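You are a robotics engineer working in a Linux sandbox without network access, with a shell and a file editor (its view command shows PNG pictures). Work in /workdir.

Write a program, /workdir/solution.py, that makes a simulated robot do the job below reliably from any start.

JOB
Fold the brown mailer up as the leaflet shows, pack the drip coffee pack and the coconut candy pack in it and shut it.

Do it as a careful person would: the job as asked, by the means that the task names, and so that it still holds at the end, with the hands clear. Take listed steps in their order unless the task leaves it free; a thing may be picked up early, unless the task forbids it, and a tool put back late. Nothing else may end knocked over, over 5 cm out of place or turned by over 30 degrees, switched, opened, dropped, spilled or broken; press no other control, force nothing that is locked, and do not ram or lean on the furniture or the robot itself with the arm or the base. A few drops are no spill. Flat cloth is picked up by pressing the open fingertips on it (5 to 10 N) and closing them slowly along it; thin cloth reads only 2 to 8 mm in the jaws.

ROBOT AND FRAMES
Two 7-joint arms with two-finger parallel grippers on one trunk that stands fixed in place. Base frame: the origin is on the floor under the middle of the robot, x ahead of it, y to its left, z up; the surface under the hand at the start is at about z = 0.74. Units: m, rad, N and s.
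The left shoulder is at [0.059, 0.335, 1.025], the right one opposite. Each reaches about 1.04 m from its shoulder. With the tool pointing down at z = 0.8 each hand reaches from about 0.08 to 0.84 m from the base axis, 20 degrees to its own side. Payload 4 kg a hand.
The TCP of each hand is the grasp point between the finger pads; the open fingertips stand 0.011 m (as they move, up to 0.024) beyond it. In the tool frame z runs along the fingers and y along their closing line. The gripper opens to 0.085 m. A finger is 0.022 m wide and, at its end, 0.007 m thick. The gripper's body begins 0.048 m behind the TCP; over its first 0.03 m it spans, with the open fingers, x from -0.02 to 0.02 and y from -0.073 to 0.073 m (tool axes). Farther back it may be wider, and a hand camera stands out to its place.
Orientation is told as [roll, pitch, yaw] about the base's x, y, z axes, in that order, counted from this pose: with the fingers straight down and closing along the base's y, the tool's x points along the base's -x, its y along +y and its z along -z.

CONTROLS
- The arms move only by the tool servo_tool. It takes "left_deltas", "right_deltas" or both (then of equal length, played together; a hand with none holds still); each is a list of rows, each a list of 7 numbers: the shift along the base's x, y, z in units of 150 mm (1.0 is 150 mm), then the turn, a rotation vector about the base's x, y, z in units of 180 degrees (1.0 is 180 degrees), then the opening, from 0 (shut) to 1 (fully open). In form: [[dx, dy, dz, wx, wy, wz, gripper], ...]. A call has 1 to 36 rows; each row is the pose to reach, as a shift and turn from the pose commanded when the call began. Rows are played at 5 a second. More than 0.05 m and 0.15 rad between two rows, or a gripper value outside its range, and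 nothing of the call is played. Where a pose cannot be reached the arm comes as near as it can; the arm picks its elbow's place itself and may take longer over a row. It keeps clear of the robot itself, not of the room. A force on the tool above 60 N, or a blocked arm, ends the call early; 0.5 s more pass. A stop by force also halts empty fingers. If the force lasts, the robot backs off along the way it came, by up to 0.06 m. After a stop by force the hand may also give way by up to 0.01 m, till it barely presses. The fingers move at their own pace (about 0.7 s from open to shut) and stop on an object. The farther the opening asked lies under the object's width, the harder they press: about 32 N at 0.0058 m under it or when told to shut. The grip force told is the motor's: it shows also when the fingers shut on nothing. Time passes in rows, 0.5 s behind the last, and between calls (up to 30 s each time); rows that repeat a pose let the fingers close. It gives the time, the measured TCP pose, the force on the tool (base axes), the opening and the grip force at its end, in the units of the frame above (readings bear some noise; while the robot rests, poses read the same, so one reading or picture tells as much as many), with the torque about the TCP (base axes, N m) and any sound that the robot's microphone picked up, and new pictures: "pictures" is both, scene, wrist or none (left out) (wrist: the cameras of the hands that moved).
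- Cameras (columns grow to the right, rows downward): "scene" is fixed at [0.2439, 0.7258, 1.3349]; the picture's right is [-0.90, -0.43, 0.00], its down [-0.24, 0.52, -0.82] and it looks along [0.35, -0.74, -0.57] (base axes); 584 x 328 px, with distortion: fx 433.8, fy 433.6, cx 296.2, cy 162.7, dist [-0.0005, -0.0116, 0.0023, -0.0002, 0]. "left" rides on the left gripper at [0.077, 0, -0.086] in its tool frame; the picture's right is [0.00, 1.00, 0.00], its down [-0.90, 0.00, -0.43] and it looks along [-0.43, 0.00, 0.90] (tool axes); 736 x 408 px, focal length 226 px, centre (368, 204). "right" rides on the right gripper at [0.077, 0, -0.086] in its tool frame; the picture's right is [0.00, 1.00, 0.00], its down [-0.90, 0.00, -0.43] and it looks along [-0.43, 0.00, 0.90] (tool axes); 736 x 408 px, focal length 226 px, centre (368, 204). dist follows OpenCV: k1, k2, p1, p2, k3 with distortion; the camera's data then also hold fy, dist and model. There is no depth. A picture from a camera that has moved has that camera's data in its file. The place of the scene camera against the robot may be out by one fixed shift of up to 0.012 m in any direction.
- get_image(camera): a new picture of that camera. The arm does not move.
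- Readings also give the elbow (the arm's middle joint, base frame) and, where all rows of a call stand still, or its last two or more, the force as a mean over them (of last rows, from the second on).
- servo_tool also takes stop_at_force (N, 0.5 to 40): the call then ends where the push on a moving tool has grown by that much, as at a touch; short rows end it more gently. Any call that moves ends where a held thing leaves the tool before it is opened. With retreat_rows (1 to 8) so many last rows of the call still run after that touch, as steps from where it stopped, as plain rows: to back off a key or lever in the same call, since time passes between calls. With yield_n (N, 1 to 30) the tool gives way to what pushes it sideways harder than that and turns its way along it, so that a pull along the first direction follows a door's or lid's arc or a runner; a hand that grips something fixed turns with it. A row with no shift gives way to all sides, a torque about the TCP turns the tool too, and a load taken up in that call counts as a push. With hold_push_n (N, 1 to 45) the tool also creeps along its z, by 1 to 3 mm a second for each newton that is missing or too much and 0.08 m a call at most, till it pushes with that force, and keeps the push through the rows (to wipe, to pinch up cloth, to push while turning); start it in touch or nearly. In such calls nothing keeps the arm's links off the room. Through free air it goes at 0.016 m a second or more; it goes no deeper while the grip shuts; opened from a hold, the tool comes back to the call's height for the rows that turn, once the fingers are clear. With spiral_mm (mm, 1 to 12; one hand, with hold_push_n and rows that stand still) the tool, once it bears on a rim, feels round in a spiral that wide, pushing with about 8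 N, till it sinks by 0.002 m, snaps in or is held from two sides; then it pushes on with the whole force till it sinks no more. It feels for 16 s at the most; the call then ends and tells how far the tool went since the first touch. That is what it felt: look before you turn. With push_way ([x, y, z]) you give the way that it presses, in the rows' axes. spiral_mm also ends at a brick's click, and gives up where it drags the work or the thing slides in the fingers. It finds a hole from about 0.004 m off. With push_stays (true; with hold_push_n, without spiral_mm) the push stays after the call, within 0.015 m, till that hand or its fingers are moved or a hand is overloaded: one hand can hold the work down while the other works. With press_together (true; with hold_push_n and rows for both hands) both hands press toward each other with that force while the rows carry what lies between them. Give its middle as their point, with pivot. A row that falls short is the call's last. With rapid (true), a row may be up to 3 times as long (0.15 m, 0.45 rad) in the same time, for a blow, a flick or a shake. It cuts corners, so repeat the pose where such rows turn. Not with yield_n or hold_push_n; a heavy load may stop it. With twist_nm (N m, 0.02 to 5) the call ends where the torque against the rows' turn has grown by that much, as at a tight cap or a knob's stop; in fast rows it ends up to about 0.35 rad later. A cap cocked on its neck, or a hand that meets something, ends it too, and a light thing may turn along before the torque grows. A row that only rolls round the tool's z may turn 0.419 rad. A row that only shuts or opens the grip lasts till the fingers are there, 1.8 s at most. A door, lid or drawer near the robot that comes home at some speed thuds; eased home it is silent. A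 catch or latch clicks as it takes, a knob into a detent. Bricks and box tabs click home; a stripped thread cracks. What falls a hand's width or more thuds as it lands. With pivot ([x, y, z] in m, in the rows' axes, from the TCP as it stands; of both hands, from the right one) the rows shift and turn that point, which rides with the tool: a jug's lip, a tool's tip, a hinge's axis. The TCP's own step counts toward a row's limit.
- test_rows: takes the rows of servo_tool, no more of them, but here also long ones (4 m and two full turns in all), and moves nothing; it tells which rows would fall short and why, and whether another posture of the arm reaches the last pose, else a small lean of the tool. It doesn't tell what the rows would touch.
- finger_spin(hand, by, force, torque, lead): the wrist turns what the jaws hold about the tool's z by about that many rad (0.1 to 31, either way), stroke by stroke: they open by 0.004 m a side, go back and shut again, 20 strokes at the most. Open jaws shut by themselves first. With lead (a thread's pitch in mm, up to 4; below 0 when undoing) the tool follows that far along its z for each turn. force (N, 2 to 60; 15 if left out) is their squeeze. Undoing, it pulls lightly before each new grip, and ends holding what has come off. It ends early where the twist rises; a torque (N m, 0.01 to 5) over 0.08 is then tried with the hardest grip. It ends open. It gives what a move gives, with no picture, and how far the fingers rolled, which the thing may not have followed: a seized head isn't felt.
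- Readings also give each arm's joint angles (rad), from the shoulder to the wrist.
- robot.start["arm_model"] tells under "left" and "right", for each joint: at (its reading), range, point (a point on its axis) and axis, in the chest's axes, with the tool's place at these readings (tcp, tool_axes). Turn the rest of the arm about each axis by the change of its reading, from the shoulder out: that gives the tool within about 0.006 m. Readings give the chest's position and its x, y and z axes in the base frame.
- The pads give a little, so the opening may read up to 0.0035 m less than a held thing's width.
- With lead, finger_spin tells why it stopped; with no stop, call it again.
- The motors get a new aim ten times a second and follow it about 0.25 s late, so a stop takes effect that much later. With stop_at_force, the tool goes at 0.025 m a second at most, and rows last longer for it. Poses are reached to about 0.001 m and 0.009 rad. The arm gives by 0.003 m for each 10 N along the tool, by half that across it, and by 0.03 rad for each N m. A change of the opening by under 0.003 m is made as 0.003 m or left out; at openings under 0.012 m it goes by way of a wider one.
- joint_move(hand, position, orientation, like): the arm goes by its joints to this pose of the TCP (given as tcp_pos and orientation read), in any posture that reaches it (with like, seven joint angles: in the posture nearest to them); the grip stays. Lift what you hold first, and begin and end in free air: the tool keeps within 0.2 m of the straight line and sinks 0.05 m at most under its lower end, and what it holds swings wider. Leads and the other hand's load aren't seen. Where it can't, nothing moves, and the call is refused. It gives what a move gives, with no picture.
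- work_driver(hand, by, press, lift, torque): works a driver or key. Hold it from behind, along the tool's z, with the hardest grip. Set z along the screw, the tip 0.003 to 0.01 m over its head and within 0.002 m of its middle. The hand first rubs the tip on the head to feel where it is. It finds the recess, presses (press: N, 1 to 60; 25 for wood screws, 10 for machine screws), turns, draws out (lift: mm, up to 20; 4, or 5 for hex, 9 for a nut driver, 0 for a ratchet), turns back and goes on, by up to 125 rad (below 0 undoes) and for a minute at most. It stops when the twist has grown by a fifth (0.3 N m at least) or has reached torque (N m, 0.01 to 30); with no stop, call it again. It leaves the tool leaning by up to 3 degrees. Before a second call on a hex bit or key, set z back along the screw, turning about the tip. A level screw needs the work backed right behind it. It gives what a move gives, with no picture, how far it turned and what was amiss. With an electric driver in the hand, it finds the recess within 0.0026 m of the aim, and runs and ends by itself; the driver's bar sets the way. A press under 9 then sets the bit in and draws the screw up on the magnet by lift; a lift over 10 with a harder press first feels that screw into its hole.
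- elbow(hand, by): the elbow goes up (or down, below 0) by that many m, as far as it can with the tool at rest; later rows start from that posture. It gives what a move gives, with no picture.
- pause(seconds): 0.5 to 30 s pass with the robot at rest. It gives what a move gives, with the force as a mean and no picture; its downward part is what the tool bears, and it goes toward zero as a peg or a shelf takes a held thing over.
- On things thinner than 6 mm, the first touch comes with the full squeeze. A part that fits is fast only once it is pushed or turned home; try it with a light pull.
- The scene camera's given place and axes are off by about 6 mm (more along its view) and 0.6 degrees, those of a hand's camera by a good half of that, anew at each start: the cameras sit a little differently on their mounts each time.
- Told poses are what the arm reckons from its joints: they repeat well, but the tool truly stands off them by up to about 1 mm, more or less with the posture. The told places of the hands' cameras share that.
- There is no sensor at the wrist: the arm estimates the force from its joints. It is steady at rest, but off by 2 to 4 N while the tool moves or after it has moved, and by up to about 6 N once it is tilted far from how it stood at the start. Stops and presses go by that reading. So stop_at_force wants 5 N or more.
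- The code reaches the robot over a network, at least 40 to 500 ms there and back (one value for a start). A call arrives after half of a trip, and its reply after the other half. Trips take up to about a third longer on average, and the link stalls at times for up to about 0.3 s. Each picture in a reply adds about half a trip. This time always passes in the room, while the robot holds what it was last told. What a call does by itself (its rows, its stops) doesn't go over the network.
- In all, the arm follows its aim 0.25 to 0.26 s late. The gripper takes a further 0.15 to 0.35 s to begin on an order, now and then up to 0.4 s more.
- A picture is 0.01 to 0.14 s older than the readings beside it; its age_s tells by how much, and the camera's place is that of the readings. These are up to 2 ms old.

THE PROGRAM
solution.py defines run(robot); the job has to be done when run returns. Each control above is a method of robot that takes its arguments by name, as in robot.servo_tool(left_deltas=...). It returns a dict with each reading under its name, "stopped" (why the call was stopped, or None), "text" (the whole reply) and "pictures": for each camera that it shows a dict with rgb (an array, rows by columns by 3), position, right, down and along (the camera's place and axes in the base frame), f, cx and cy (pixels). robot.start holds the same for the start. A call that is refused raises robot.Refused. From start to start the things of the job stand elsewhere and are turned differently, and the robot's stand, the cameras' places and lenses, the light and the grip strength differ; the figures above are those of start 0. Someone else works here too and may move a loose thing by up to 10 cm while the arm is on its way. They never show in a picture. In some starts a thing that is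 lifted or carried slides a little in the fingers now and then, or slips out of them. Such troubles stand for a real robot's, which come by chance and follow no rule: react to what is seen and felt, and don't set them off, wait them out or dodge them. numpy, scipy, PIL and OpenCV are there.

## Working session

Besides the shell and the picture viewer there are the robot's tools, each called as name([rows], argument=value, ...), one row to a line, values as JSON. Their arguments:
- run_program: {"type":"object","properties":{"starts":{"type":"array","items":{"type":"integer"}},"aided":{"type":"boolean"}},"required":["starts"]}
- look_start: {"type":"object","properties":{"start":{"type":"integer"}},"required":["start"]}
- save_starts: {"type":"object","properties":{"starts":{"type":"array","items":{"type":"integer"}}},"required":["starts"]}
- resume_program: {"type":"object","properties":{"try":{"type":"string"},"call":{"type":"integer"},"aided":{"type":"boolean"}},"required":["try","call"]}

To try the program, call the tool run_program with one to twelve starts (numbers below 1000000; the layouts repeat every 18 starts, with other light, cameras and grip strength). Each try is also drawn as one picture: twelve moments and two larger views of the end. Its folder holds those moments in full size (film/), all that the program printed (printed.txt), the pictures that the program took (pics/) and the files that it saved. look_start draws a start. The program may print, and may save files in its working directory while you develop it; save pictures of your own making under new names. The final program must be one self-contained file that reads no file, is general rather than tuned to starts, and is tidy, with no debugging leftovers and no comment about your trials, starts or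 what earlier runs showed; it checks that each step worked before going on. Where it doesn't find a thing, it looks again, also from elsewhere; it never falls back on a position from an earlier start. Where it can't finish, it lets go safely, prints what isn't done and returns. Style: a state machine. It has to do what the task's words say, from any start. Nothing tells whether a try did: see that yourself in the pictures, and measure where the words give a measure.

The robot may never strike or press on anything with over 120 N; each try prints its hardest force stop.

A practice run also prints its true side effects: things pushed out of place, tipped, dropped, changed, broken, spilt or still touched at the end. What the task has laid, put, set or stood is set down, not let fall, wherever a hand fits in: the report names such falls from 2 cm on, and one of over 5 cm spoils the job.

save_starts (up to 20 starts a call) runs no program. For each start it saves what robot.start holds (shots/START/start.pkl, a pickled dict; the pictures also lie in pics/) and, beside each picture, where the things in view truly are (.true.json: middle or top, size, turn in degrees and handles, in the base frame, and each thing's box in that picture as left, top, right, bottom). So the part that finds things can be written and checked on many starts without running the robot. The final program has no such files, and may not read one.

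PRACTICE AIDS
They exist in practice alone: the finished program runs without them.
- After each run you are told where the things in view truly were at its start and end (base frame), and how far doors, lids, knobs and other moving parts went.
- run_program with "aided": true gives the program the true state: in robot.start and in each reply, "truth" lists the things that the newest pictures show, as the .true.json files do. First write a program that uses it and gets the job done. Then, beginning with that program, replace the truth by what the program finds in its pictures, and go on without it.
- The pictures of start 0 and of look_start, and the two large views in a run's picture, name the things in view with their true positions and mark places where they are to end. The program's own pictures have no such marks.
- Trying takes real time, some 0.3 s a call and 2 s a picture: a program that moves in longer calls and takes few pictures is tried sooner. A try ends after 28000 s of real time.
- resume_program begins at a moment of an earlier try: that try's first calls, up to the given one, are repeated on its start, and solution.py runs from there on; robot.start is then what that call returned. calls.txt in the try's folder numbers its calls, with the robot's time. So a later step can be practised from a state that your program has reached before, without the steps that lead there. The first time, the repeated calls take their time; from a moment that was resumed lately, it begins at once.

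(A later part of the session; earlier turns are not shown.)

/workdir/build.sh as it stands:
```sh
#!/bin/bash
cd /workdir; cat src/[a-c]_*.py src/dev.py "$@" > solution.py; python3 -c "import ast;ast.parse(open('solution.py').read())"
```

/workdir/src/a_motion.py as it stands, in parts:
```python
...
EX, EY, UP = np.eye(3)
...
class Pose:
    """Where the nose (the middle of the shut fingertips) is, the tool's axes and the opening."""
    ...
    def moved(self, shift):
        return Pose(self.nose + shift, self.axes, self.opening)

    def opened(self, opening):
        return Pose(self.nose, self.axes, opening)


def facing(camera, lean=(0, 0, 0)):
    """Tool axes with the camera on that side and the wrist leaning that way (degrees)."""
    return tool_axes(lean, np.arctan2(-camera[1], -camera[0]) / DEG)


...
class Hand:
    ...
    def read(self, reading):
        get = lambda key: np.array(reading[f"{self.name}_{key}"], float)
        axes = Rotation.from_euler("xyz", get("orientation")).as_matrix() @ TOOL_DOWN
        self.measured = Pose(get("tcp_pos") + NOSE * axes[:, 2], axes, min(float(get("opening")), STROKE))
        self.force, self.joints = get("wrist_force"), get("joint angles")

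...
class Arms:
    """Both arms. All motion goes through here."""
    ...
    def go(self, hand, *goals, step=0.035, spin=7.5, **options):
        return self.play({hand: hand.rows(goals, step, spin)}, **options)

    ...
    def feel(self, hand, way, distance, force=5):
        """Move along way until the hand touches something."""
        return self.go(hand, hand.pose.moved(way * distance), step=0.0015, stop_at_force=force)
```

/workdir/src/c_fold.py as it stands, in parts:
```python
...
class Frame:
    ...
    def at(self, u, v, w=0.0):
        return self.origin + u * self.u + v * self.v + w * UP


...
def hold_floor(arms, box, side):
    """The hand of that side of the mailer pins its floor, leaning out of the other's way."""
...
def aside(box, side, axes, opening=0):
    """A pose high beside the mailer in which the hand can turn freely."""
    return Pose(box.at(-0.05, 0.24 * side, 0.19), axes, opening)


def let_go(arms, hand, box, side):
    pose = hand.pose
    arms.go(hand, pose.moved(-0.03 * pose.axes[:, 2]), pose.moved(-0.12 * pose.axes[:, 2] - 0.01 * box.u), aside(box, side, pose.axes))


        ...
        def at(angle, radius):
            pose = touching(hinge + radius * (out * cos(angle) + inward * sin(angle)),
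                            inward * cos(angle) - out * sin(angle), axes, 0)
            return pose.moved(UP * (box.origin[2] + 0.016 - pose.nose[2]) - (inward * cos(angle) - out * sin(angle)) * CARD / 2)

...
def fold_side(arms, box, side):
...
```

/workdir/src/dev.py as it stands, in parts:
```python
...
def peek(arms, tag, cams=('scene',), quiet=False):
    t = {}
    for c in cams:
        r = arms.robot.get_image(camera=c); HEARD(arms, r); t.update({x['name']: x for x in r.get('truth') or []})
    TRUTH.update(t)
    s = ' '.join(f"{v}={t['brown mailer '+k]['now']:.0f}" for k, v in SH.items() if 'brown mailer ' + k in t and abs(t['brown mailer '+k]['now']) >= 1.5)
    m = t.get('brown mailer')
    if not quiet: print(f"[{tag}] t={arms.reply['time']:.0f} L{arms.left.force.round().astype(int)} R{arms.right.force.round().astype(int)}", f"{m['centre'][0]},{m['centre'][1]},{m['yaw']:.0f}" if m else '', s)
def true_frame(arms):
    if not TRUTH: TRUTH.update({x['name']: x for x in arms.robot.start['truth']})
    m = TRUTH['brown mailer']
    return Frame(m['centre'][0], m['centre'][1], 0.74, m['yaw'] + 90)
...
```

```bash
cd /workdir; ls src; cat src/c_fold.py
```

```text
a_motion.py
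c_fold.py
dev.py


CARD = 0.003
FORK = 0.05           # opening at which the two fingers push a panel side by side


class Frame:
    """Place of the mailer: the middle of its floor on the table, u toward the lid, v to the left of u."""

    def __init__(self, x, y, z, heading):
        self.origin, self.heading = vec(x, y, z), heading
        self.u, self.v = vec(cos(heading), sin(heading), 0), vec(-sin(heading), cos(heading), 0)

    def at(self, u, v, w=0.0):
        return self.origin + u * self.u + v * self.v + w * UP


def fork_axes(push, lean):
    """Fingers side by side across push, the camera behind them, the wrist leaning back."""
    x = -push * cos(lean) - UP * sin(lean)
    z = push * sin(lean) - UP * cos(lean)
    return np.column_stack([x, np.cross(z, x), z])


def fork_pose(first, second, push, lean, opening=FORK):
    """Pose that puts the leading edges of the two fingertips at these points."""
    level = fork_axes(push, lean)
    y = unit(first - second) * np.sign((first - second) @ level[:, 1])
    z = unit(level[:, 2] - y * (y @ level[:, 2]))
    axes = np.column_stack([np.cross(y, z), y, z])
    return Pose((first + second) / 2 - axes @ vec(-PAD_WIDTH / 2, 0, tip_reach(opening) - NOSE), axes, opening)


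def press_down(arms, hand, force):
    """Set the fingers down on the card and keep them pressing there."""
    if not arms.feel(hand, -UP, 0.022):
        raise Trouble("the holding hand found nothing to press on")
    # A pressing arm slides away from its shoulder unless it is drawn in a little.
    inward = unit(vec(0.06, 0.335 * hand.side, 0) - hand.pose.nose * vec(1, 1, 0))
    goal = hand.pose.moved(inward * 5e-5 * force)
    arms.play({hand: [goal] * 4}, hold_push_n=force, push_way=[0, 0, -1], push_stays=True)


def lift_edge(arms, hand, edge, push, length, squeeze):
    """Get the fork under the free edge of a panel that lies flat.

    One fingertip raises the edge a little by friction, the other takes it over on its flat side,
    and both then lean back so that the edge rests on them. Returns the place of the hinge.
    """
    across = np.cross(UP, push) * (FORK + PAD_THICK) / 2
    clear = 0.004

    def pose(first, second, lean=0.0):
        return fork_pose(edge + across + first[0] * push + first[1] * UP,
                         edge - across + second[0] * push + second[1] * UP, push, lean)

    ready = pose((-0.006, 0.005), (-0.006 - clear, 0.005))
    arms.go(hand, ready.moved(0.04 * UP), ready, step=0.02)
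    if not arms.feel(hand, -UP, 0.012):
        raise Trouble("no table beside the edge")
    ready = ready.moved(UP * (hand.pose.nose[2] + 0.0003 - ready.nose[2]))
    arms.go(hand, ready, loaded=True)
    if not arms.feel(hand, push, 0.014, force=6):
        raise Trouble("the edge is not where it was seen")
    edge = edge + (hand.pose.nose - ready.nose) @ push * push - 0.006 * push
    edge = edge + UP * (ready.nose[2] - pose((0, 0), (-clear, 0)).nose[2])

    def inward(height):
        return length - np.sqrt(length ** 2 - height ** 2) + squeeze

    rise = 0.008
    rows = [pose((inward(0), 0), (-clear, 0))] * 2
    rows += [pose((inward(h), h), (-clear, 0.0005)) for h in rise * vec(0.3, 0.65, 1, 1)]
    rows += [pose((inward(rise), rise), (s, 0.0005)) for s in (0, inward(rise), inward(rise))]
    rows += [pose((-0.002, rise), (inward(rise), 0.0005))]
    rows += [pose((-0.002, rise), (inward(rise + h), h)) for h in rise * vec(0.5, 1)]
    for height, lean in zip(np.linspace(2 * rise, 0.036, 8), np.linspace(0, 45, 8)):
        tip = (inward(height) + rise * sin(lean), height - rise * cos(lean))
        rows.append(pose(tip, tip, lean))
    arms.play({hand: rows}, loaded=True)
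    return edge + length * push + CARD / 2 * UP


def behind_panel(hinge, push, angle, radius, axes, opening=FORK, fingers=(-1, 1)):
    """Pose in which the fingertips touch the outside of a panel raised to angle, radius from its hinge."""
    along = -push * cos(angle) + UP * sin(angle)
    inward = push * sin(angle) + UP * cos(angle)
    return touching(hinge + along * radius - inward * CARD / 2, inward, axes, opening, fingers)


def raise_back_wall(arms, box):
    pusher = arms.on(box.u[1])
    holder = arms.other(pusher)
    push = -box.u
    fork = fork_axes(push, 48)
    hold = lambda u, w=0.008: touching(box.at(u, 0, CARD + w), -UP, fork_axes(-push, 40), 0.05)
    above = Pose(box.at(0.32, 0, 0.1), fork_axes(push, 0), FORK)
    high = Pose(box.at(-0.18, 0, 0.2), fork_axes(-push, 0), 0.05)
    arms.go_both({holder: [high, hold(-0.08, 0.06), hold(-0.08)], pusher: [above.moved(0.1 * UP), above]})
    press_down(arms, holder, 25)
    hinge = lift_edge(arms, pusher, box.at(0.300, 0), push, 0.3615, 0.002)
    swing = [behind_panel(hinge, push, a, np.interp(a, (8, 45), (0.348, 0.334)), fork) for a in (8, 15, 25, 35, 45, 55, 65, 75, 85)]
    arms.go(pusher, *swing, loaded=True)
    arms.go(pusher, *swing[-2:1:-1], step=0.04)
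    arms.go(holder, holder.pose.moved(0.025 * UP), hold(-0.07, 0.035), step=0.008)
    arms.go(pusher, *swing[1::-1], step=0.025)
    arms.go(holder, hold(-0.048, 0.03), hold(-0.048), step=0.01)
    press_down(arms, holder, 25)
    hinge = hinge + 0.123 * box.u
    swing = [behind_panel(hinge, push, a, np.interp(a, (12, 60), (0.225, 0.212)), fork) for a in (12, 20, *range(30, 121, 15))]
    arms.go(pusher, *swing, step=0.03, loaded=True)
    arms.go(pusher, *swing[-2:1:-1], behind_panel(hinge, push, 8, 0.21, fork), step=0.04)
    arc = lambda angles: [behind_panel(hinge, push, a, 0.047, fork_axes(push, min(48, 180 - a))) for a in angles]
    arms.go(pusher, *arc([35]), step=0.02, loaded=True)
    arms.go(pusher, *arc(range(45, 140, 10)), step=0.012, loaded=True)
    arms.go(pusher, *arc((145, 155, 164)), step=0.003, loaded=True)
    arms.stay(30); peek(arms, 'max')
    arms.go(pusher, *arc(range(155, 60, -15)), step=0.012); peek(arms, 'rel')
    back = pusher.pose.moved(-0.07 * push)
    arms.go(pusher, back, back.moved(-0.04 * push + 0.1 * UP))
    arms.go(holder, holder.pose.moved(0.04 * UP), holder.pose.moved(0.07 * UP + 0.08 * push))


def raise_front_wall(arms, box):
    holder = arms.on(box.u[1])
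    pusher = arms.other(holder)
    push = box.u
    near = box.v if box.v[0] < 0 else -box.v
    hinge = box.at(-0.0615, 0, CARD / 2) - 0.02 * near
    fork = fork_axes(push, 45)
    ready = behind_panel(hinge, push, 14, 0.085, fork)
    arms.go(pusher, ready.moved(0.06 * UP - 0.02 * push), ready)
    axes = facing(-push, 35 * near - 8 * push)
    hold = touching(box.at(0.018, 0, CARD + 0.008) + 0.03 * near, -UP, axes, 0)
    beside = Pose(box.at(0.16, 0, 0.31), facing(-push), 0)
    over = Pose(box.at(0.005, 0, 0.31), facing(-push), 0)
    arms.go(holder, Pose(beside.nose + 0.04 * push, holder.pose.axes, 0), beside, over, hold.moved(-0.12 * axes[:, 2]), hold)
    press_down(arms, holder, 25)
    arc = lambda angles: [behind_panel(hinge, push, a, 0.05, fork) for a in angles]
    arms.go(pusher, *arc(range(22, 140, 10)), step=0.012, loaded=True)
    arms.go(pusher, *arc((142, 152, 160)), step=0.003, loaded=True)
    arms.stay(30); peek(arms, 'max')
    arms.go(pusher, *arc(range(155, 60, -15)), step=0.012); peek(arms, 'rel')
    back = pusher.pose.moved(-0.05 * push)
    arms.go(pusher, back, back.moved(-0.04 * push + 0.1 * UP))
    arms.go(holder, hold.moved(-0.12 * axes[:, 2]), over, Pose(over.nose + 0.3 * push, over.axes, 0)); peek(arms, 'end')


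def carry_by_front_wall(arms, hand, box, goal):
    """Take the standing front wall between the fingers and slide the mailer to goal."""
    side = np.sign(box.v[0]) if abs(box.v[0]) > 0.5 else 1
    grip = lambda frame, w, opening: Pose(frame.at(-0.0625, 0, w), facing(side * frame.v), opening)
    arms.go(hand, grip(box, 0.17, 0.04).moved(-0.05 * box.u), grip(box, 0.1, 0.04), grip(box, 0.025, 0.04))
    arms.go(hand, *[grip(box, 0.025, 0)] * 4, loaded=True)
    swing = wrap(goal.heading - box.heading)
    steps = [Frame(*(box.origin + t * (goal.origin - box.origin)), box.heading + t * swing) for t in np.linspace(0, 1, 9)[1:]]
    arms.go(hand, *[grip(frame, 0.025, 0) for frame in steps], step=0.015, spin=4, loaded=True)
    arms.go(hand, *[grip(goal, 0.025, 0.03)] * 4, grip(goal, 0.14, 0.03)); peek(arms, 'let go')


def hold_floor(arms, box, side):
    """The hand of that side of the mailer pins its floor, leaning out of the other's way."""
    out = side * box.v
    hand = arms.on(out[1])
    axes = facing(out, 22 * out)
    hold = touching(box.at(-0.012, 0.03 * side, CARD + 0.008), -UP, axes, 0)
    arms.go(hand, aside(box, side, axes), hold.moved(-0.11 * axes[:, 2] - 0.01 * box.u), hold.moved(-0.02 * axes[:, 2]), hold)
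    press_down(arms, hand, 22)
    return hand


def aside(box, side, axes, opening=0):
    """A pose high beside the mailer in which the hand can turn freely."""
    return Pose(box.at(-0.05, 0.24 * side, 0.19), axes, opening)


def let_go(arms, hand, box, side):
    pose = hand.pose
    arms.go(hand, pose.moved(-0.03 * pose.axes[:, 2]), pose.moved(-0.12 * pose.axes[:, 2] - 0.01 * box.u), aside(box, side, pose.axes))


def fold_ears(arms, box, side):
    out = side * box.v
    hand = arms.on(out[1])
    for end in (1, -1):
        hinge, inward = box.at(0.0625 * end, 0.095 * side), -end * box.u
        axes = facing(-box.u, 50 * out - (15 if end > 0 else 0) * box.u)

        def at(angle, radius):
            pose = touching(hinge + radius * (out * cos(angle) + inward * sin(angle)),
                            inward * cos(angle) - out * sin(angle), axes, 0)
            return pose.moved(UP * (box.origin[2] + 0.016 - pose.nose[2]) - (inward * cos(angle) - out * sin(angle)) * CARD / 2)

        sweep = [at(a, np.interp(a, (-40, 0, 50, 90), (0.055, 0.048, 0.048, 0.04))) for a in range(-42, 154, 15)]
        outside = sweep[0].moved(0.07 * out + 0.01 * UP)
        if end > 0:
            arms.go(hand, aside(box, side, axes), Pose(box.at(0, 0.24 * side, 0.06), axes, 0))
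        arms.go(hand, outside, sweep[0])
        arms.go(hand, *sweep, step=0.012, loaded=True)
        arms.stay(5)
        arms.go(hand, *sweep[-2:-7:-1], sweep[-7].moved(0.07 * out + 0.01 * UP), step=0.015)
    arms.go(hand, aside(box, side, hand.pose.axes))


def fold_side(arms, box, side):
    out = side * box.v
    hand = arms.on(out[1])
    cams = ('scene', arms.other(hand).name)
    arms.go(hand, aside(box, side, fork_axes(-out, 0), FORK))
    lift_edge(arms, hand, box.at(0, 0.233 * side), -out, 0.135, 0.003)
    foot = box.at(0, 0.098 * side, CARD / 2)
    swing = [behind_panel(foot, -out, a, 0.118, fork_axes(-out, 45)) for a in range(18, 89, 10)]
    arms.go(hand, *swing, step=0.02, loaded=True)
    arms.go(hand, *swing[-2:0:-1], step=0.03)
    clear = hand.pose.moved(0.07 * out)
    arms.go(hand, clear)

    def roll(hinge, angle, radius, lean, opening):
        return behind_panel(hinge, -out, angle, radius, facing(-box.u, lean * out), opening, (-side,))

    way = [roll(foot, a, 0.118, 45, 0.07) for a in (30, 45, 60, 75, 90)]
    arms.go(hand, Pose(box.at(-0.02, 0.31 * side, 0.1), facing(-box.u, 20 * out), 0.07), way[0].moved(0.04 * out))
    top = foot + 0.063 * UP
    way += [roll(top, a, 0.053, np.interp(a, (90, 180), (45, 22)), 0.07) for a in range(100, 181, 10)]
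    arms.go(hand, *way[:5], step=0.015, loaded=True)
    arms.go(hand, *way[5:10], step=0.008, loaded=True)
    arms.go(hand, *way[10:], step=0.008, loaded=True); peek(arms, '180', cams)
    way = []
    for angle in range(186, 265, 6):
        opening = 0.05
        for _ in range(4):
            pose = roll(top - 0.007 * out, angle, 0.047, np.interp(angle, (200, 255), (22, 0)), opening)
            outer = ((pose.nose + tip_corners(opening, (side,)) @ pose.axes.T - foot) @ out).min()
            opening += CARD / 2 + np.interp(angle, (180, 210), (0.012, 0)) - outer
        way.append(pose)
    arms.go(hand, *way[:5], step=0.003, loaded=True); peek(arms, '210', cams)
    arms.go(hand, *way[5:10], step=0.003, loaded=True); peek(arms, '240', cams)
    arms.go(hand, *way[10:], step=0.003, loaded=True); peek(arms, '264', cams)
    shut = Pose(box.at(0, 0.0945 * side, 0.014), facing(-box.u), 0)
    arms.go(hand, *[shut] * 6, loaded=True); peek(arms, 'shut', cams)
    arms.go(hand, *[shut.moved(-0.004 * UP)] * 8, loaded=True); peek(arms, 'down', cams)
    free = shut.opened(0.03)
    arms.go(hand, *[free] * 4); peek(arms, 'open', cams)
    arms.go(hand, free.moved(0.1 * UP), aside(box, side, free.axes, 0.03)); peek(arms, 'free', cams + (hand.name,))
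```

resume_program(try="025_start14", call=131, aided=true)

```text
start 14: the program ran to its end; ended at 420 s after 25 calls; force stops 0; side effects: none; picture: runs/026_start14/film.png
truly, at the start (base frame, m): brown mailer middle [0.57, 0.0, 0.741], turned -5.0 degrees; drip coffee pack middle [0.733, 0.417, 0.749], turned 97.0 degrees; brown mailer inside top [0.571, 0.004, 0.743], turned -5.0 degrees; coconut candy pack middle [0.597, -0.249, 0.749], turned -33.0 degrees; brown mailer tuck flap middle [0.595, 0.271, 0.741], turned to -0.0 degrees (shut 90.0, open 0.0); brown mailer left lid wing middle [0.477, 0.195, 0.741], turned to 0.0 degrees (shut 90.0, open 0.0); brown mailer lid middle [0.587, 0.183, 0.741], turned to -0.0 degrees (shut 90.0, open 0.0); brown mailer right lid wing middle [0.697, 0.174, 0.741], turned to 0.0 degrees (shut 90.0, open 0.0); brown mailer back wall middle [0.579, 0.093, 0.741], turned to -0.0 degrees (shut 90.0, open 0.0); brown mailer left back ear middle [0.457, 0.102, 0.741], turned to 0.0 degrees (shut 90.0, open 0.0); brown mailer left front ear middle [0.44, -0.08, 0.741], turned to -0.0 degrees (shut 90.0, open 0.0); brown mailer front wall middle [0.562, -0.093, 0.741], turned to 0.0 degrees (shut 90.0, open 0.0); brown mailer right back ear middle [0.701, 0.08, 0.741], turned to 0.0 degrees (shut 90.0, open 0.0); brown mailer left outer wall middle [0.441, 0.012, 0.741], turned to -0.0 degrees (shut 90.0, open 0.0); brown mailer left wall top middle [0.406, 0.015, 0.741], turned to 0.0 degrees (shut 90.0, open 0.0); brown mailer left inner wall middle [0.372, 0.018, 0.741], turned to 0.0 degrees (shut 90.0, open 0.0)
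truly, at the end (base frame, m): brown mailer middle [0.503, 0.039, 0.741], turned 89.0 degrees; drip coffee pack middle [0.733, 0.417, 0.749], turned 97.0 degrees; brown mailer inside top [0.499, 0.039, 0.743], turned 89.0 degrees; coconut candy pack middle [0.597, -0.249, 0.749], turned -33.0 degrees; brown mailer right lid wing middle [0.425, 0.15, 0.863], turned to -0.0 degrees (shut 90.0, open 0.0); brown mailer right wall top middle [0.504, 0.134, 0.805], turned to 81.3 degrees (shut 90.0, open 0.0); brown mailer lid middle [0.424, 0.04, 0.863], turned to -12.5 degrees (shut 90.0, open 0.0); brown mailer right inner wall middle [0.504, 0.13, 0.775], turned to 98.0 degrees (shut 90.0, open 0.0); brown mailer right outer wall middle [0.504, 0.137, 0.773], turned to 89.6 degrees (shut 90.0, open 0.0); brown mailer tuck flap middle [0.401, 0.04, 0.947], turned to -0.9 degrees (shut 90.0, open 0.0); brown mailer right back ear middle [0.469, 0.134, 0.773], turned to 89.5 degrees (shut 90.0, open 0.0); brown mailer front wall middle [0.565, 0.038, 0.773], turned to 88.1 degrees (shut 90.0, open 0.0); brown mailer back wall middle [0.44, 0.04, 0.773], turned to 88.0 degrees (shut 90.0, open 0.0); brown mailer left lid wing middle [0.422, -0.071, 0.863], turned to -0.0 degrees (shut 90.0, open 0.0); brown mailer left inner wall middle [0.5, -0.16, 0.742], turned to -0.0 degrees (shut 90.0, open 0.0); brown mailer left wall top middle [0.501, -0.126, 0.742], turned to -0.0 degrees (shut 90.0, open 0.0)
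truly, parts that move: brown mailer tuck flap turns from 90 (shut) to 0 (open) degrees: -0 at the start, -0.9 to -0 on the way, -0.9 at the end; brown mailer left lid wing turns from 90 (shut) to 0 (open) degrees: 0 at the start, 0 to 0 on the way, -0 at the end; brown mailer lid turns from 90 (shut) to 0 (open) degrees: -0 at the start, -12.5 to -0 on the way, -12.5 at the end; brown mailer right lid wing turns from 90 (shut) to 0 (open) degrees: 0 at the start, 0 to 0 on the way, -0 at the end; brown mailer back wall turns from 90 (shut) to 0 (open) degrees: -0 at the start, -0 to 88 on the way, 88 at the end; brown mailer left back ear turns from 90 (shut) to 0 (open) degrees: 0 at the start, 0 to 86.7 on the way, 86.7 at the end; brown mailer left front ear turns from 90 (shut) to 0 (open) degrees: -0 at the start, -0 to 88.9 on the way, 88.9 at the end; brown mailer front wall turns from 90 (shut) to 0 (open) degrees: 0 at the start, 0 to 88.1 on the way, 88.1 at the end
[start] t=391 L[ 0 -2  0] R[-5 -1 22] 0.503,0.04,89 Ri=107 Rt=72 Ro=90 Lfe=89 Lbe=87 Rfe=90 Rbe=90 F=84 B=84 lid=-12
  NEW [('heard', 'click, click'), ('stopped in row 9 (left hand)', 'the force on the tool changed by as much as was asked; the commanded pose now li')]
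  SOUND heard click, click
  TEXT heard: click, click
True [0.505  0.1346 0.8064]
[touch] t=397 L[ 0 -2  2] R[-4 -1 22] 0.503,0.04,89 Ri=99 Rt=80 Ro=90 Lfe=89 Lbe=87 Rfe=90 F=88 B=88 lid=-12
  NEW [('left_mean force', '[-0.39, -2.67, 3.73]'), ('right_mean force', '[-4.57, -1.01, 21.93]')]
[press0.002] t=400 L[ 0 -3  4] R[-5 -1 22] 0.503,0.04,89 Ri=99 Rt=80 Ro=90 Lfe=89 Lbe=87 Rfe=90 F=88 B=88 lid=-12
0.06620009599987209
[press0.004] t=404 L[-1 -1  8] R[-4 -1 22] 0.503,0.04,89 Ri=99 Rt=80 Ro=90 Lfe=89 Lbe=87 Rfe=90 F=88 B=88 lid=-12
0.06600004799998394
[press0.007] t=407 L[-3 -2 13] R[-4 -1 22] 0.503,0.04,89 Ri=99 Rt=80 Ro=90 Lfe=89 Lbe=87 Rfe=90 F=88 B=88 lid=-12
0.065900119999864
[press0.01] t=410 L[-4 -1 17] R[-4 -1 22] 0.503,0.04,89 Ri=98 Rt=81 Ro=90 Lfe=89 Lbe=87 Rfe=90 F=88 B=88 lid=-12
0.06580021599935204
[free] t=413 L[-1 -2 -2] R[-4 -1 22] 0.504,0.04,89 Ri=98 Rt=81 Ro=90 Lfe=89 Lbe=87 Rfe=90 F=88 B=88 lid=-12
  NEW [("right joints allow a turn about the tool's z of", '[1.92, -5.585]')]
[free] t=418 L[-1 -2 -1] R[-1  0  2] 0.503,0.039,89 Ri=98 Rt=81 Ro=90 Lfe=89 Rbe=90 F=88 B=88 lid=-12
```

```bash
cd /workdir
python3 - <<'E'
s=open('src/c_fold.py').read()
i=s.index("    arms.go(hand, *way[10:], step=0.003, loaded=True); peek(arms, '264'")
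s=s[:i]+'''    for opening, height in ((0.028, 0.021), (0.022, 0.022), (0.016, 0.024), (0.012, 0.025), (0, 0.025)):
        pinch = Pose(box.at(0, (0.0995 - opening / 2 - (0.005 if opening == 0 else 0)) * side, height), facing(-box.u), opening)
        arms.go(hand, *[pinch] * 5, loaded=True)
    peek(arms, 'shut', cams)
    free = pinch.opened(0.03)
    arms.go(hand, *[free] * 4, free.moved(0.07 * UP)); peek(arms, 'open', cams)
    over = Pose(box.at(0, 0.0945 * side, 0.075), free.axes, 0)
    arms.go(hand, *[over.moved(0.02 * UP)] * 3, over)
    arms.feel(hand, -UP, 0.016, force=8); peek(arms, 'pressed', cams); print(hand.measured.nose[2] - .74)
    arms.go(hand, over.moved(0.06 * UP), aside(box, side, free.axes)); peek(arms, 'free', cams + (hand.name,))
'''
open('src/c_fold.py','w').write(s)
E
tail -30 runs/025_start14/printed.txt; tail -12 runs/026_start14/calls.txt; grep -n "" runs/025_start14/calls.txt | sed -n 100,131p | cut -c1-150
```

```text
[start] t=356 L[-2  2  4] R[-6 -2 21] 0.502,0.04,90 Ri=63 Rt=86 Ro=90 Lfe=89 Lbe=87 Rfe=90 Rbe=93 F=84 B=84
0.020922355730344733 0.0339
[o0.028] t=359 L[-4  2  2] R[-6 -2 21] 0.502,0.04,90 Ri=68 Rt=89 Ro=90 Lfe=89 Lbe=87 Rfe=90 Rbe=92 F=84 B=84 lid=-12
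0.01880019199974403 0.0288
[o0.022] t=362 L[-2  2  0] R[-6 -2 21] 0.502,0.04,90 Ri=74 Rt=90 Ro=90 Lfe=89 Lbe=87 Rfe=90 Rbe=91 F=84 B=84 lid=-12
0.019200155999687052 0.0227
[o0.016] t=366 L[-3  0  0] R[-5 -1 21] 0.503,0.04,90 Ri=89 Rt=80 Ro=89 Lfe=89 Lbe=87 Rfe=89 Rbe=89 F=84 B=84 lid=-12
0.02010034799875904 0.0189
[o0.012] t=369 L[-1  2 -1] R[-5 -1 22] 0.503,0.04,89 Ri=103 Rt=71 Ro=90 Lfe=89 Lbe=87 Rfe=90 Rbe=90 F=84 B=84 lid=-12
0.02150040799794395 0.0144
[o0] t=372 L[-1  3 -1] R[-5 -1 22] 0.503,0.04,89 Ri=111 Rt=69 Ro=90 Lfe=89 Lbe=87 Rfe=90 Rbe=90 F=84 B=84 lid=-12
0.022000299999375028 0.0096
[down0.0] t=376 L[-4  4  5] R[-5 -1 22] 0.503,0.04,89 Ri=110 Rt=70 Ro=90 Lfe=89 Lbe=87 Rfe=90 Rbe=90 F=84 B=84 lid=-12
0.022000239999344084 0.0096
[down0.004] t=380 L[-6  5 12] R[-4 -1 22] 0.503,0.04,89 Ri=110 Rt=70 Ro=90 Lfe=89 Lbe=87 Rfe=90 Rbe=90 F=84 B=84 lid=-12
0.022000191999744012 0.0096
[down0.008] t=383 L[-8  6 19] R[-4 -1 22] 0.503,0.04,89 Ri=110 Rt=70 Ro=90 Lfe=89 Lbe=87 Rfe=90 Rbe=90 F=84 B=84 lid=-12
0.021900239999344095 0.0096
[open] t=386 L[0 0 1] R[-5 -1 22] 0.503,0.04,89 Ri=107 Rt=72 Ro=90 Lfe=89 Lbe=87 Rfe=90 Rbe=90 F=84 B=84 lid=-12
[free] t=391 L[ 0 -2  0] R[-5 -1 22] 0.503,0.04,89 Ri=107 Rt=72 Ro=90 Lfe=89 Lbe=87 Rfe=90 Rbe=90 F=84 B=84 lid=-12
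145 407.6 s get_image
146 409.7 s servo_tool
147 410.1 s get_image
148 410.7 s get_image
149 412.8 s servo_tool
150 413.2 s get_image
151 413.8 s get_image
152 414.4 s get_image
153 418.2 s servo_tool
154 418.6 s get_image
155 419.2 s get_image
156 419.8 s get_image
100:100 353.4 s get_image
101:101 353.9 s get_image
102:102 356.1 s servo_tool
103:103 356.5 s get_image
104:104 358.8 s servo_tool
105:105 359.2 s get_image
106:106 359.8 s get_image
107:107 362.1 s servo_tool
108:108 362.5 s get_image
109:109 363.1 s get_image
110:110 365.9 s servo_tool
111:111 366.3 s get_image
112:112 366.9 s get_image
113:113 369.0 s servo_tool
114:114 369.4 s get_image
115:115 370.0 s get_image
116:116 372.1 s servo_tool
117:117 372.5 s get_image
118:118 373.2 s get_image
119:119 375.9 s servo_tool
120:120 376.3 s get_image
121:121 376.9 s get_image
122:122 379.6 s servo_tool
123:123 380.0 s get_image
124:124 380.6 s get_image
125:125 383.3 s servo_tool
126:126 383.7 s get_image
127:127 384.3 s get_image
128:128 386.2 s servo_tool
129:129 386.6 s get_image
130:130 387.1 s get_image
131:131 390.6 s servo_tool
```

View /workdir/runs/026_start14/film.png

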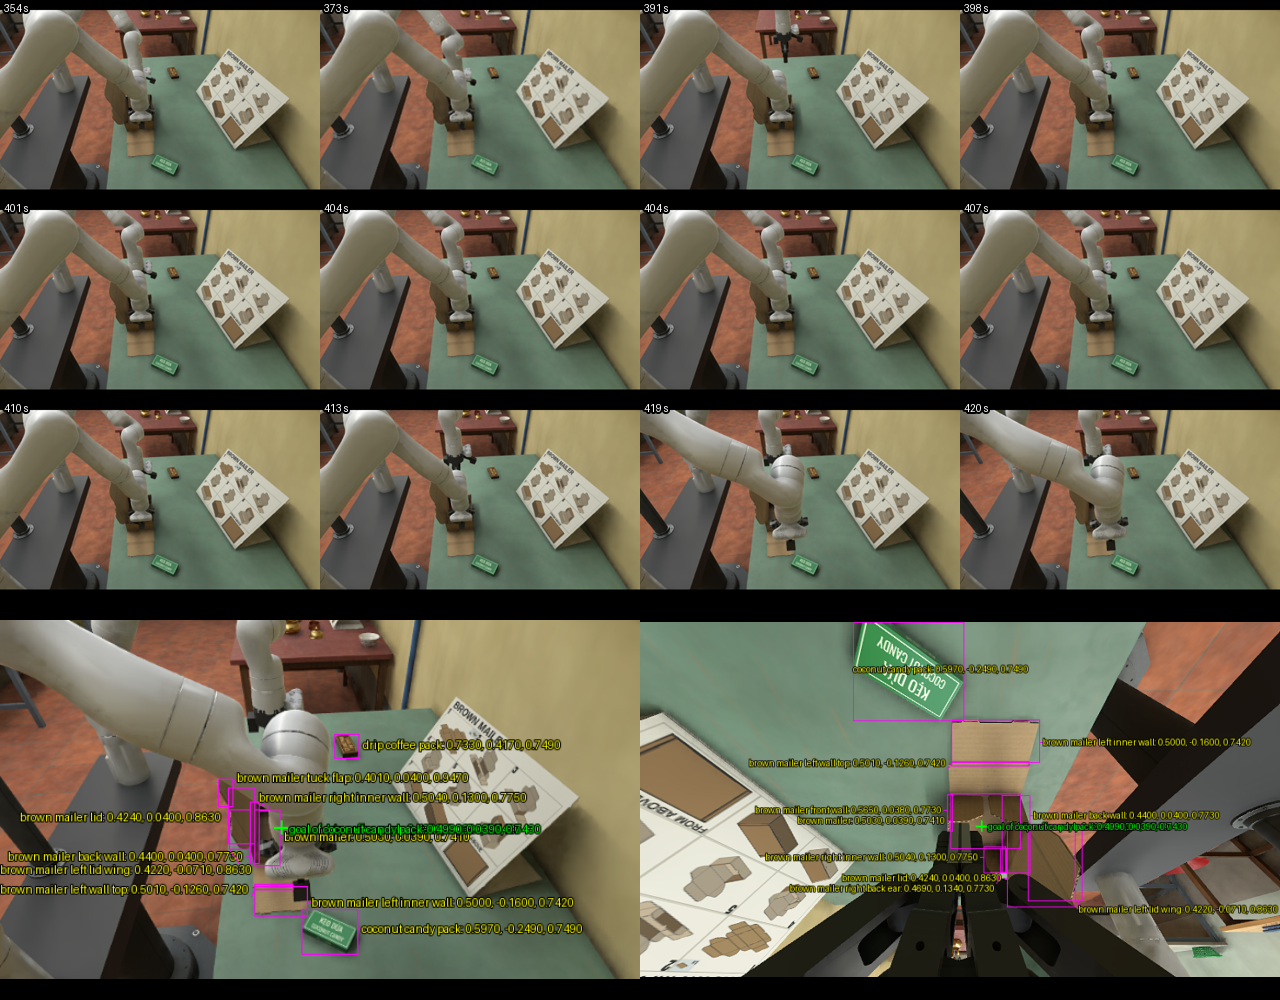

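```bash
cd /workdir; cat > t1.py <<'E'
def run(robot):
    arms = Arms(robot); peek(arms, 'start'); box = true_frame(arms)
    side = 1
    holder = hold_floor(arms, box, -side)
    fold_side(arms, box, side)
    let_go(arms, holder, box, -side); peek(arms, 'end', ('scene', 'left', 'right'))
E
./build.sh t1.py
```

```text
(no output)
```

resume_program(try="026_start14", call=156, aided=true)

```text
start 14: the program ran to its end; ended at 508 s after 47 calls; force stops 0; side effects: none; picture: runs/027_start14/film.png
truly, at the start (base frame, m): brown mailer middle [0.57, 0.0, 0.741], turned -5.0 degrees; drip coffee pack middle [0.733, 0.417, 0.749], turned 97.0 degrees; brown mailer inside top [0.571, 0.004, 0.743], turned -5.0 degrees; coconut candy pack middle [0.597, -0.249, 0.749], turned -33.0 degrees; brown mailer tuck flap middle [0.595, 0.271, 0.741], turned to -0.0 degrees (shut 90.0, open 0.0); brown mailer left lid wing middle [0.477, 0.195, 0.741], turned to 0.0 degrees (shut 90.0, open 0.0); brown mailer lid middle [0.587, 0.183, 0.741], turned to -0.0 degrees (shut 90.0, open 0.0); brown mailer right lid wing middle [0.697, 0.174, 0.741], turned to 0.0 degrees (shut 90.0, open 0.0); brown mailer back wall middle [0.579, 0.093, 0.741], turned to -0.0 degrees (shut 90.0, open 0.0); brown mailer left back ear middle [0.457, 0.102, 0.741], turned to 0.0 degrees (shut 90.0, open 0.0); brown mailer left front ear middle [0.44, -0.08, 0.741], turned to -0.0 degrees (shut 90.0, open 0.0); brown mailer front wall middle [0.562, -0.093, 0.741], turned to 0.0 degrees (shut 90.0, open 0.0); brown mailer right back ear middle [0.701, 0.08, 0.741], turned to 0.0 degrees (shut 90.0, open 0.0); brown mailer left outer wall middle [0.441, 0.012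, 0.741], turned to -0.0 degrees (shut 90.0, open 0.0); brown mailer left wall top middle [0.406, 0.015, 0.741], turned to 0.0 degrees (shut 90.0, open 0.0); brown mailer left inner wall middle [0.372, 0.018, 0.741], turned to 0.0 degrees (shut 90.0, open 0.0)
truly, at the end (base frame, m): brown mailer middle [0.503, 0.04, 0.741], turned 89.0 degrees; drip coffee pack middle [0.733, 0.417, 0.749], turned 97.0 degrees; brown mailer inside top [0.499, 0.04, 0.743], turned 89.0 degrees; coconut candy pack middle [0.597, -0.249, 0.749], turned -33.0 degrees; brown mailer left lid wing middle [0.425, -0.07, 0.864], turned to -0.0 degrees (shut 90.0, open 0.0); brown mailer right lid wing middle [0.428, 0.151, 0.864], turned to -0.0 degrees (shut 90.0, open 0.0); brown mailer right wall top middle [0.504, 0.135, 0.805], turned to 81.2 degrees (shut 90.0, open 0.0); brown mailer left wall top middle [0.501, -0.056, 0.805], turned to 80.8 degrees (shut 90.0, open 0.0); brown mailer right outer wall middle [0.504, 0.138, 0.773], turned to 89.6 degrees (shut 90.0, open 0.0); brown mailer right inner wall middle [0.504, 0.131, 0.775], turned to 98.0 degrees (shut 90.0, open 0.0); brown mailer left outer wall middle [0.501, -0.059, 0.773], turned to 89.6 degrees (shut 90.0, open 0.0); brown mailer left inner wall middle [0.501, -0.052, 0.775], turned to 98.5 degrees (shut 90.0, open 0.0); brown mailer right back ear middle [0.47, 0.135, 0.772], turned to 89.5 degrees (shut 90.0, open 0.0); brown mailer tuck flap middle [0.407, 0.041, 0.948], turned to -0.8 degrees (shut 90.0, open 0.0); brown mailer lid middle [0.427, 0.041, 0.863], turned to -12.3 degrees (shut 90.0, open 0.0); brown mailer front wall middle [0.565, 0.039, 0.773], turned to 89.3 degrees (shut 90.0, open 0.0)
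truly, parts that move: brown mailer tuck flap turns from 90 (shut) to 0 (open) degrees: -0 at the start, -0.9 to -0 on the way, -0.8 at the end; brown mailer left lid wing turns from 90 (shut) to 0 (open) degrees: 0 at the start, 0 to 0 on the way, -0 at the end; brown mailer lid turns from 90 (shut) to 0 (open) degrees: -0 at the start, -12.5 to -0 on the way, -12.3 at the end; brown mailer right lid wing turns from 90 (shut) to 0 (open) degrees: 0 at the start, 0 to 0 on the way, -0 at the end; brown mailer back wall turns from 90 (shut) to 0 (open) degrees: -0 at the start, -0 to 89.2 on the way, 89.2 at the end; brown mailer left back ear turns from 90 (shut) to 0 (open) degrees: 0 at the start, 0 to 90 on the way, 89.5 at the end; brown mailer left front ear turns from 90 (shut) to 0 (open) degrees: -0 at the start, -0 to 90 on the way, 89.5 at the end; brown mailer front wall turns from 90 (shut) to 0 (open) degrees: 0 at the start, 0 to 89.3 on the way, 89.3 at the end
[start] t=420 L[-1 -2 -1] R[-1  0  2] 0.503,0.039,89 Ri=98 Rt=81 Ro=90 Lfe=89 F=88 B=88 lid=-12
  NEW [("left joints allow a turn about the tool's z of", '[5.934, -2.094]')]
  NEW [('stopped in row 10 (left hand)', 'the force on the tool changed by as much as was asked; the commanded pose now li')]
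  NEW [('left_mean force', '[-4.9, 2.0, 19.53]'), ('left_still pressing with', '22'), ('right_mean force', '[-2.19, 0.2, 1.22]')]
  NEW [("right joints allow a turn about the tool's z of", '[2.094, -5.76]')]
  NEW [('stopped in row 7 (right hand)', 'the force on the tool changed by as much as was asked; the commanded pose now li')]
  NEW [('stopped in row 9 (right hand)', 'the force on the tool changed by as much as was asked; the commanded pose now li')]
[180] t=466 L[-5  1 21] R[-2  1  4] 0.503,0.039,89 Li=11 Lt=80 Lo=90 Ri=98 Rt=81 Ro=90 Lfe=90 Lbe=90 F=88 B=88 lid=-12
[210] t=470 L[-5  2 22] R[-3 -1  4] 0.503,0.039,89 Li=20 Lt=98 Lo=89 Ri=98 Rt=81 Ro=90 Lfe=90 Lbe=90 F=88 B=88 lid=-12
[240] t=473 L[-5  2 22] R[-3 -1  3] 0.503,0.039,89 Li=50 Lt=98 Lo=89 Ri=98 Rt=81 Ro=90 Lfe=90 Lbe=90 F=88 B=88 lid=-12
[shut] t=485 L[-5  1 21] R[-1 -2 -1] 0.503,0.038,89 Li=108 Lt=72 Lo=90 Ri=98 Rt=81 Ro=90 Lfe=90 Lbe=90 F=88 B=88 lid=-12
[open] t=490 L[-4  1 21] R[-1  1  2] 0.503,0.038,89 Li=100 Lt=79 Lo=90 Ri=98 Rt=81 Ro=90 Lfe=90 Lbe=90 F=88 B=88 lid=-12
  NEW [('heard', 'click, click'), ('stopped in row 11 (right hand)', 'the force on the tool changed by as much as was asked; the commanded pose now li')]
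  SOUND heard click, click
  TEXT heard: click, click
[pressed] t=496 L[-4  1 21] R[-1  1  4] 0.503,0.038,89 Li=98 Lt=81 Lo=90 Ri=98 Rt=81 Ro=90 Lfe=90 Lbe=90 F=89 B=89 lid=-12
0.06570015599968704
[free] t=501 L[-4  1 21] R[-2  1  1] 0.503,0.038,89 Li=98 Lt=81 Lo=90 Ri=98 Rt=81 Ro=90 Lfe=90 Lbe=90 F=89 B=89 lid=-12
[end] t=506 L[ 2 -3 -1] R[-1  0  1] 0.503,0.04,89 Li=98 Lt=81 Lo=90 Ri=98 Rt=81 Ro=90 Rbe=90 F=89 B=89 lid=-12
```

```bash
cd /workdir
tail -2 runs/027_start14/calls.txt; cat dry.py; cat kin.py; python3 - <<'E'
import json,glob,numpy as np
for s in range(18):
    T={}
    for f in glob.glob(f'shots/{s}/pics/*.true.json'):
        d=json.load(open(f))
        for x in (d if isinstance(d,list) else d.get('things',d.get('truth'))): T[x['name']]=x
    out=[]
    for n,sy in (('drip coffee pack',.335),('coconut candy pack',-.335)):
        if n in T:
            x=T[n]; c=x['centre']; out.append(f"{c[0]:.2f},{c[1]:.2f} y{x['yaw']:.0f} {x['size']} d={np.hypot(c[0]-.059,c[1]-sy):.2f}")
        else: out.append('-')
    m=T.get('brown mailer'); print(s, m and (m['centre'][:2], m['yaw']+90), *out)
E
```

```text
202 506.6 s get_image
203 507.2 s get_image
"""Kinematic stand-in for the robot: reach, joint limits, hand-hand distance. usage: dry.py start [x y heading]"""
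import sys, pickle, json, runpy, numpy as np
from scipy.spatial.transform import Rotation as Rot
from scipy.spatial import cKDTree
from kin import Arm
TD = np.diag([-1., 1, -1])
def boxpts(x0, x1, y0, y1, z0, z1, d=0.012):
    g = [np.linspace(a, b, max(2, int((b - a) / d) + 1)) for a, b in ((x0, x1), (y0, y1), (z0, z1))]
    return np.array(np.meshgrid(*g)).reshape(3, -1).T
def cyl(r, z0, z1):
    a = np.linspace(0, 2 * np.pi, 16, endpoint=False)
    return np.array([[r * np.cos(t), r * np.sin(t), z] for t in a for z in np.arange(z0, z1, .015)])
BODY = np.vstack([cyl(.0375, -.18, -.097), cyl(.047, -.31, -.18), boxpts(-.055, -.032, -.025, .025, -.125, -.082), boxpts(.062, .098, -.018, .018, -.116, -.08), boxpts(.035, .078, -.045, .045, -.18, -.125)])
def fingers(o):
    tip = np.sqrt(.0575 ** 2 - (o / 2 - .0056) ** 2) - .033; out = []
    for z in np.linspace(-.075, tip, 12):
        y = np.interp(z, [-.075, -.068, tip - .05, tip - .006, tip - .005, tip], [.06, .062 + o * .13, o / 2 * .8 + .03, o / 2 + .013, o / 2 + .007, o / 2 + .007])
        x = np.interp(z, [-.075, tip - .06, tip - .03, tip], [.02, .02, .014, .011])
        out += [[sx * x, sy * yy, z] for sx in (-1, 1) for sy in (-1, 1) for yy in (y, max(o / 2, y - .02))]
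    return np.array(out)
class Robot:
    class Refused(Exception): pass
    def __init__(s, n, verbose=True):
        s.start = pickle.load(open(f'/workdir/shots/{n}/start.pkl', 'rb')); s.verbose = verbose
        s.arm = {h: Arm(s.start['arm_model'][h], np.array(s.start['chest position'])) for h in ('left', 'right')}
        s.q = {h: np.array(s.start[f'{h}_joint angles']) for h in s.arm}; s.o = {h: .085 for h in s.arm}
        s.cmd = {h: s.arm[h].fk(s.q[h])[:2] for h in s.arm}; s.t = 0; s.reset()
        s.start = {**s.start, **s.reading()}
    def reset(s): s.stat = dict(err=0, margin=9, which='', gap=9, low=9, stand=9, j6=9)
    def report(s, tag):
        t = s.stat
        if s.verbose: print(f"{tag:14s} t={s.t:5.0f} err={t['err']*1000:.0f} margin={t['margin']:.2f}{t['which']} j6={t['j6']:.2f} gap={t['gap']*1000:.0f} low={t['low']*1000:.0f} stand={t['stand']*1000:.0f}")
        s.reset(); return t
    def reading(s):
        r = dict(time=round(s.t, 1), stopped=None, text='', pictures={})
        for h in s.arm:
            p, R = s.cmd[h]
            r.update({f'{h}_tcp_pos': p, f'{h}_orientation': Rot.from_matrix(R @ TD).as_euler('xyz'), f'{h}_opening': s.o[h], f'{h}_wrist_force': np.zeros(3), f'{h}_joint angles': s.q[h], f'{h}_grasp_force': 0})
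        return r
    def check(s):
        pts = {}; t = s.stat; caps = {}
        for h in s.arm:
            p, R, P, A = s.arm[h].fk(s.q[h]); body = BODY @ R.T + p
            pts[h] = np.vstack([body, fingers(s.o[h]) @ R.T + p])
            caps[h] = np.vstack([np.linspace(P[1], P[3], 8), np.linspace(P[3], P[5], 10)])
            t['low'] = min(t['low'], body[:, 2].min() - .74)
            c = np.vstack([caps[h][6:], p - R[:, 2] * .25]); d = np.hypot(np.maximum(c[:, 0] - .17, 0), np.maximum(c[:, 2] - .9, 0)) - .05
            t['stand'] = min(t['stand'], d.min())
            m = np.minimum(s.q[h] - s.arm[h].lim[:, 0], s.arm[h].lim[:, 1] - s.q[h])
            if m.min() < t['margin']: t['margin'] = m.min(); t['which'] = f'({h[0]}{m.argmin()+1})'
            t['j6'] = min(t['j6'], abs(s.q[h][5]))
        L, Rr = cKDTree(pts['left']), cKDTree(pts['right'])
        g = min(L.query(pts['right'])[0].min(), L.query(caps['right'])[0].min() - .05, Rr.query(caps['left'])[0].min() - .05, cKDTree(caps['left']).query(caps['right'])[0].min() - .1)
        t['gap'] = min(t['gap'], g)
    def servo_tool(s, left_deltas=None, right_deltas=None, stop_at_force=None, **kw):
        D = {h: np.array(d) for h, d in (('left', left_deltas), ('right', right_deltas)) if d is not None}
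        base = dict(s.cmd); n = len(next(iter(D.values()))); assert n <= 36
        for h, d in D.items():
            full = np.vstack([np.zeros(7), d])
            assert np.linalg.norm(np.diff(full[:, :3], axis=0), axis=1).max() * .15 <= .05, 'long row'
            r = Rot.from_rotvec(full[:, 3:6] * np.pi); assert (r[1:] * r[:-1].inv()).magnitude().max() <= .15, 'wide turn'
        for i in range((n + 1) // 2 if stop_at_force else n):
            for h, d in D.items():
                s.cmd[h] = (base[h][0] + d[i, :3] * .15, Rot.from_rotvec(d[i, 3:6] * np.pi).as_matrix() @ base[h][1]); s.o[h] = d[i, 6] * .085
                s.q[h], e = s.arm[h].ik(s.q[h], *s.cmd[h]); s.stat['err'] = max(s.stat['err'], e)
            s.check(); s.t += .2
        s.t += .8; r = s.reading()
        if stop_at_force: r['stopped'] = 'as was asked'
        return r
    def pause(s, seconds): s.t += seconds; return s.reading()
    def get_image(s, camera): return s.reading()
if __name__ == '__main__':
    g = runpy.run_path('solution.py'); G = g['run'].__globals__
    robot = Robot(int(sys.argv[1]))
    x, y, hd = map(float, sys.argv[2:5])
    G['TRUTH']['brown mailer'] = dict(centre=[x, y, .741], yaw=hd - 90)
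    G['peek'] = lambda arms, tag, *a, **k: robot.report(tag); G['DBG'] = lambda *a: None; G['DRY'] = True
    g['run'](robot)
import numpy as np
from scipy.spatial.transform import Rotation as Rot
def skew(a): return np.array([[0,-a[2],a[1]],[a[2],0,-a[0]],[-a[1],a[0],0]])
def logR(R):
    v=np.array([R[2,1]-R[1,2],R[0,2]-R[2,0],R[1,0]-R[0,1]])/2; s=np.linalg.norm(v); c=(np.trace(R)-1)/2
    if c<-0.9: return Rot.from_matrix(R).as_rotvec()
    return v if s<1e-9 else v*np.arctan2(s,c)/s
class Arm:
    def __init__(s,m,chest):
        s.at=np.array(m['at']);s.lim=np.array(m['range']);s.pt=np.array(m['point'])+chest
        s.ax=np.array(m['axis']);s.ax/=np.linalg.norm(s.ax,axis=1)[:,None]
        s.K=[skew(a) for a in s.ax];s.K2=[k@k for k in s.K]
        s.tcp=np.array(m['tcp'])+chest;s.R=Rot.from_matrix(np.array(m['tool_axes']).T).as_matrix()
    def fk(s,q):
        R=np.eye(3);t=np.zeros(3);P=np.zeros((7,3));A=np.zeros((7,3))
        for i in range(7):
            P[i]=R@s.pt[i]+t;A[i]=R@s.ax[i];d=q[i]-s.at[i]
            R=R@(np.eye(3)+np.sin(d)*s.K[i]+(1-np.cos(d))*s.K2[i]);t=P[i]-R@s.pt[i]
        return R@s.tcp+t,R@s.R,P,A
    def ik(s,q,p,R,it=30,w=0.3):
        q=np.array(q,float)
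        for _ in range(it):
            p0,Q,P,A=s.fk(q);e=np.r_[p-p0,w*logR(R@Q.T)]
            if np.linalg.norm(e)<2e-4:break
            J=np.vstack([np.cross(A,p0-P).T,w*A.T])
            for _ in range(3):
                dq=J.T@np.linalg.solve(J@J.T+1e-4*np.eye(6),e)
                hit=((q+dq<s.lim[:,0])|(q+dq>s.lim[:,1]))&((q<=s.lim[:,0]+1e-6)|(q>=s.lim[:,1]-1e-6))
                if not hit.any():break
                J[:,hit]=0
            q=np.clip(q+dq*min(1,0.3/max(abs(dq).max(),1e-9)),s.lim[:,0],s.lim[:,1])
        return q,np.linalg.norm(e)
0 ([0.491, 0.015], 0.0) 0.69,0.35 y-47 [0.115, 0.052, 0.019] d=0.63 0.65,-0.21 y109 [0.1, 0.05, 0.018] d=0.60
1 ([0.516, 0.038], 7.0) 0.70,0.34 y-43 [0.115, 0.052, 0.019] d=0.64 0.65,-0.21 y-97 [0.1, 0.05, 0.018] d=0.61
2 ([0.596, 0.067], -27.0) 0.67,0.40 y27 [0.115, 0.052, 0.019] d=0.61 0.69,-0.31 y-105 [0.1, 0.05, 0.018] d=0.64
3 ([0.506, 0.004], -7.0) 0.74,0.35 y-45 [0.115, 0.052, 0.019] d=0.68 0.69,-0.24 y-68 [0.1, 0.05, 0.018] d=0.64
4 ([0.529, 0.026], 7.0) 0.76,0.34 y-179 [0.115, 0.052, 0.019] d=0.71 0.69,-0.23 y-152 [0.1, 0.05, 0.018] d=0.64
5 ([0.684, 0.091], 190.0) 0.83,0.37 y-80 [0.115, 0.052, 0.019] d=0.77 0.67,-0.33 y-98 [0.1, 0.05, 0.018] d=0.62
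6 ([0.493, -0.008], 26.0) 0.66,0.29 y-121 [0.115, 0.052, 0.019] d=0.60 0.69,-0.19 y61 [0.1, 0.05, 0.018] d=0.64
7 ([0.466, -0.046], -22.0) 0.67,0.18 y176 [0.115, 0.052, 0.019] d=0.63 0.48,-0.36 y-114 [0.1, 0.05, 0.018] d=0.42
8 ([0.559, 0.081], 37.0) 0.63,0.45 y-108 [0.115, 0.052, 0.019] d=0.59 0.80,-0.24 y-154 [0.1, 0.05, 0.018] d=0.75
9 ([0.52, 0.023], -9.0) 0.74,0.18 y-175 [0.115, 0.052, 0.019] d=0.70 0.68,-0.26 y21 [0.1, 0.05, 0.018] d=0.63
10 ([0.522, 0.025], -2.0) 0.71,0.33 y73 [0.115, 0.052, 0.019] d=0.65 0.63,-0.24 y-101 [0.1, 0.05, 0.018] d=0.58
11 ([0.631, -0.049], 119.0) 0.67,0.30 y-8 [0.115, 0.052, 0.019] d=0.61 0.67,-0.37 y74 [0.1, 0.05, 0.018] d=0.61
12 ([0.697, -0.18], 196.0) 0.80,0.21 y154 [0.115, 0.052, 0.019] d=0.75 0.82,-0.42 y-170 [0.1, 0.05, 0.018] d=0.76
13 ([0.533, -0.015], 131.0) 0.60,0.35 y-23 [0.115, 0.052, 0.019] d=0.54 0.68,-0.27 y-83 [0.1, 0.05, 0.018] d=0.63
14 ([0.57, 0.0], 85.0) 0.73,0.42 y97 [0.115, 0.052, 0.019] d=0.68 0.60,-0.25 y-33 [0.1, 0.05, 0.018] d=0.54
15 ([0.493, 0.207], -6.0) 0.73,0.43 y71 [0.115, 0.052, 0.019] d=0.67 0.71,-0.18 y64 [0.1, 0.05, 0.018] d=0.67
16 ([0.575, -0.009], 160.0) 0.73,0.36 y-51 [0.115, 0.052, 0.019] d=0.67 0.69,-0.23 y130 [0.1, 0.05, 0.018] d=0.64
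17 ([0.519, -0.091], -24.0) 0.44,0.28 y-170 [0.115, 0.052, 0.019] d=0.39 0.82,-0.34 y-166 [0.1, 0.05, 0.018] d=0.76
```

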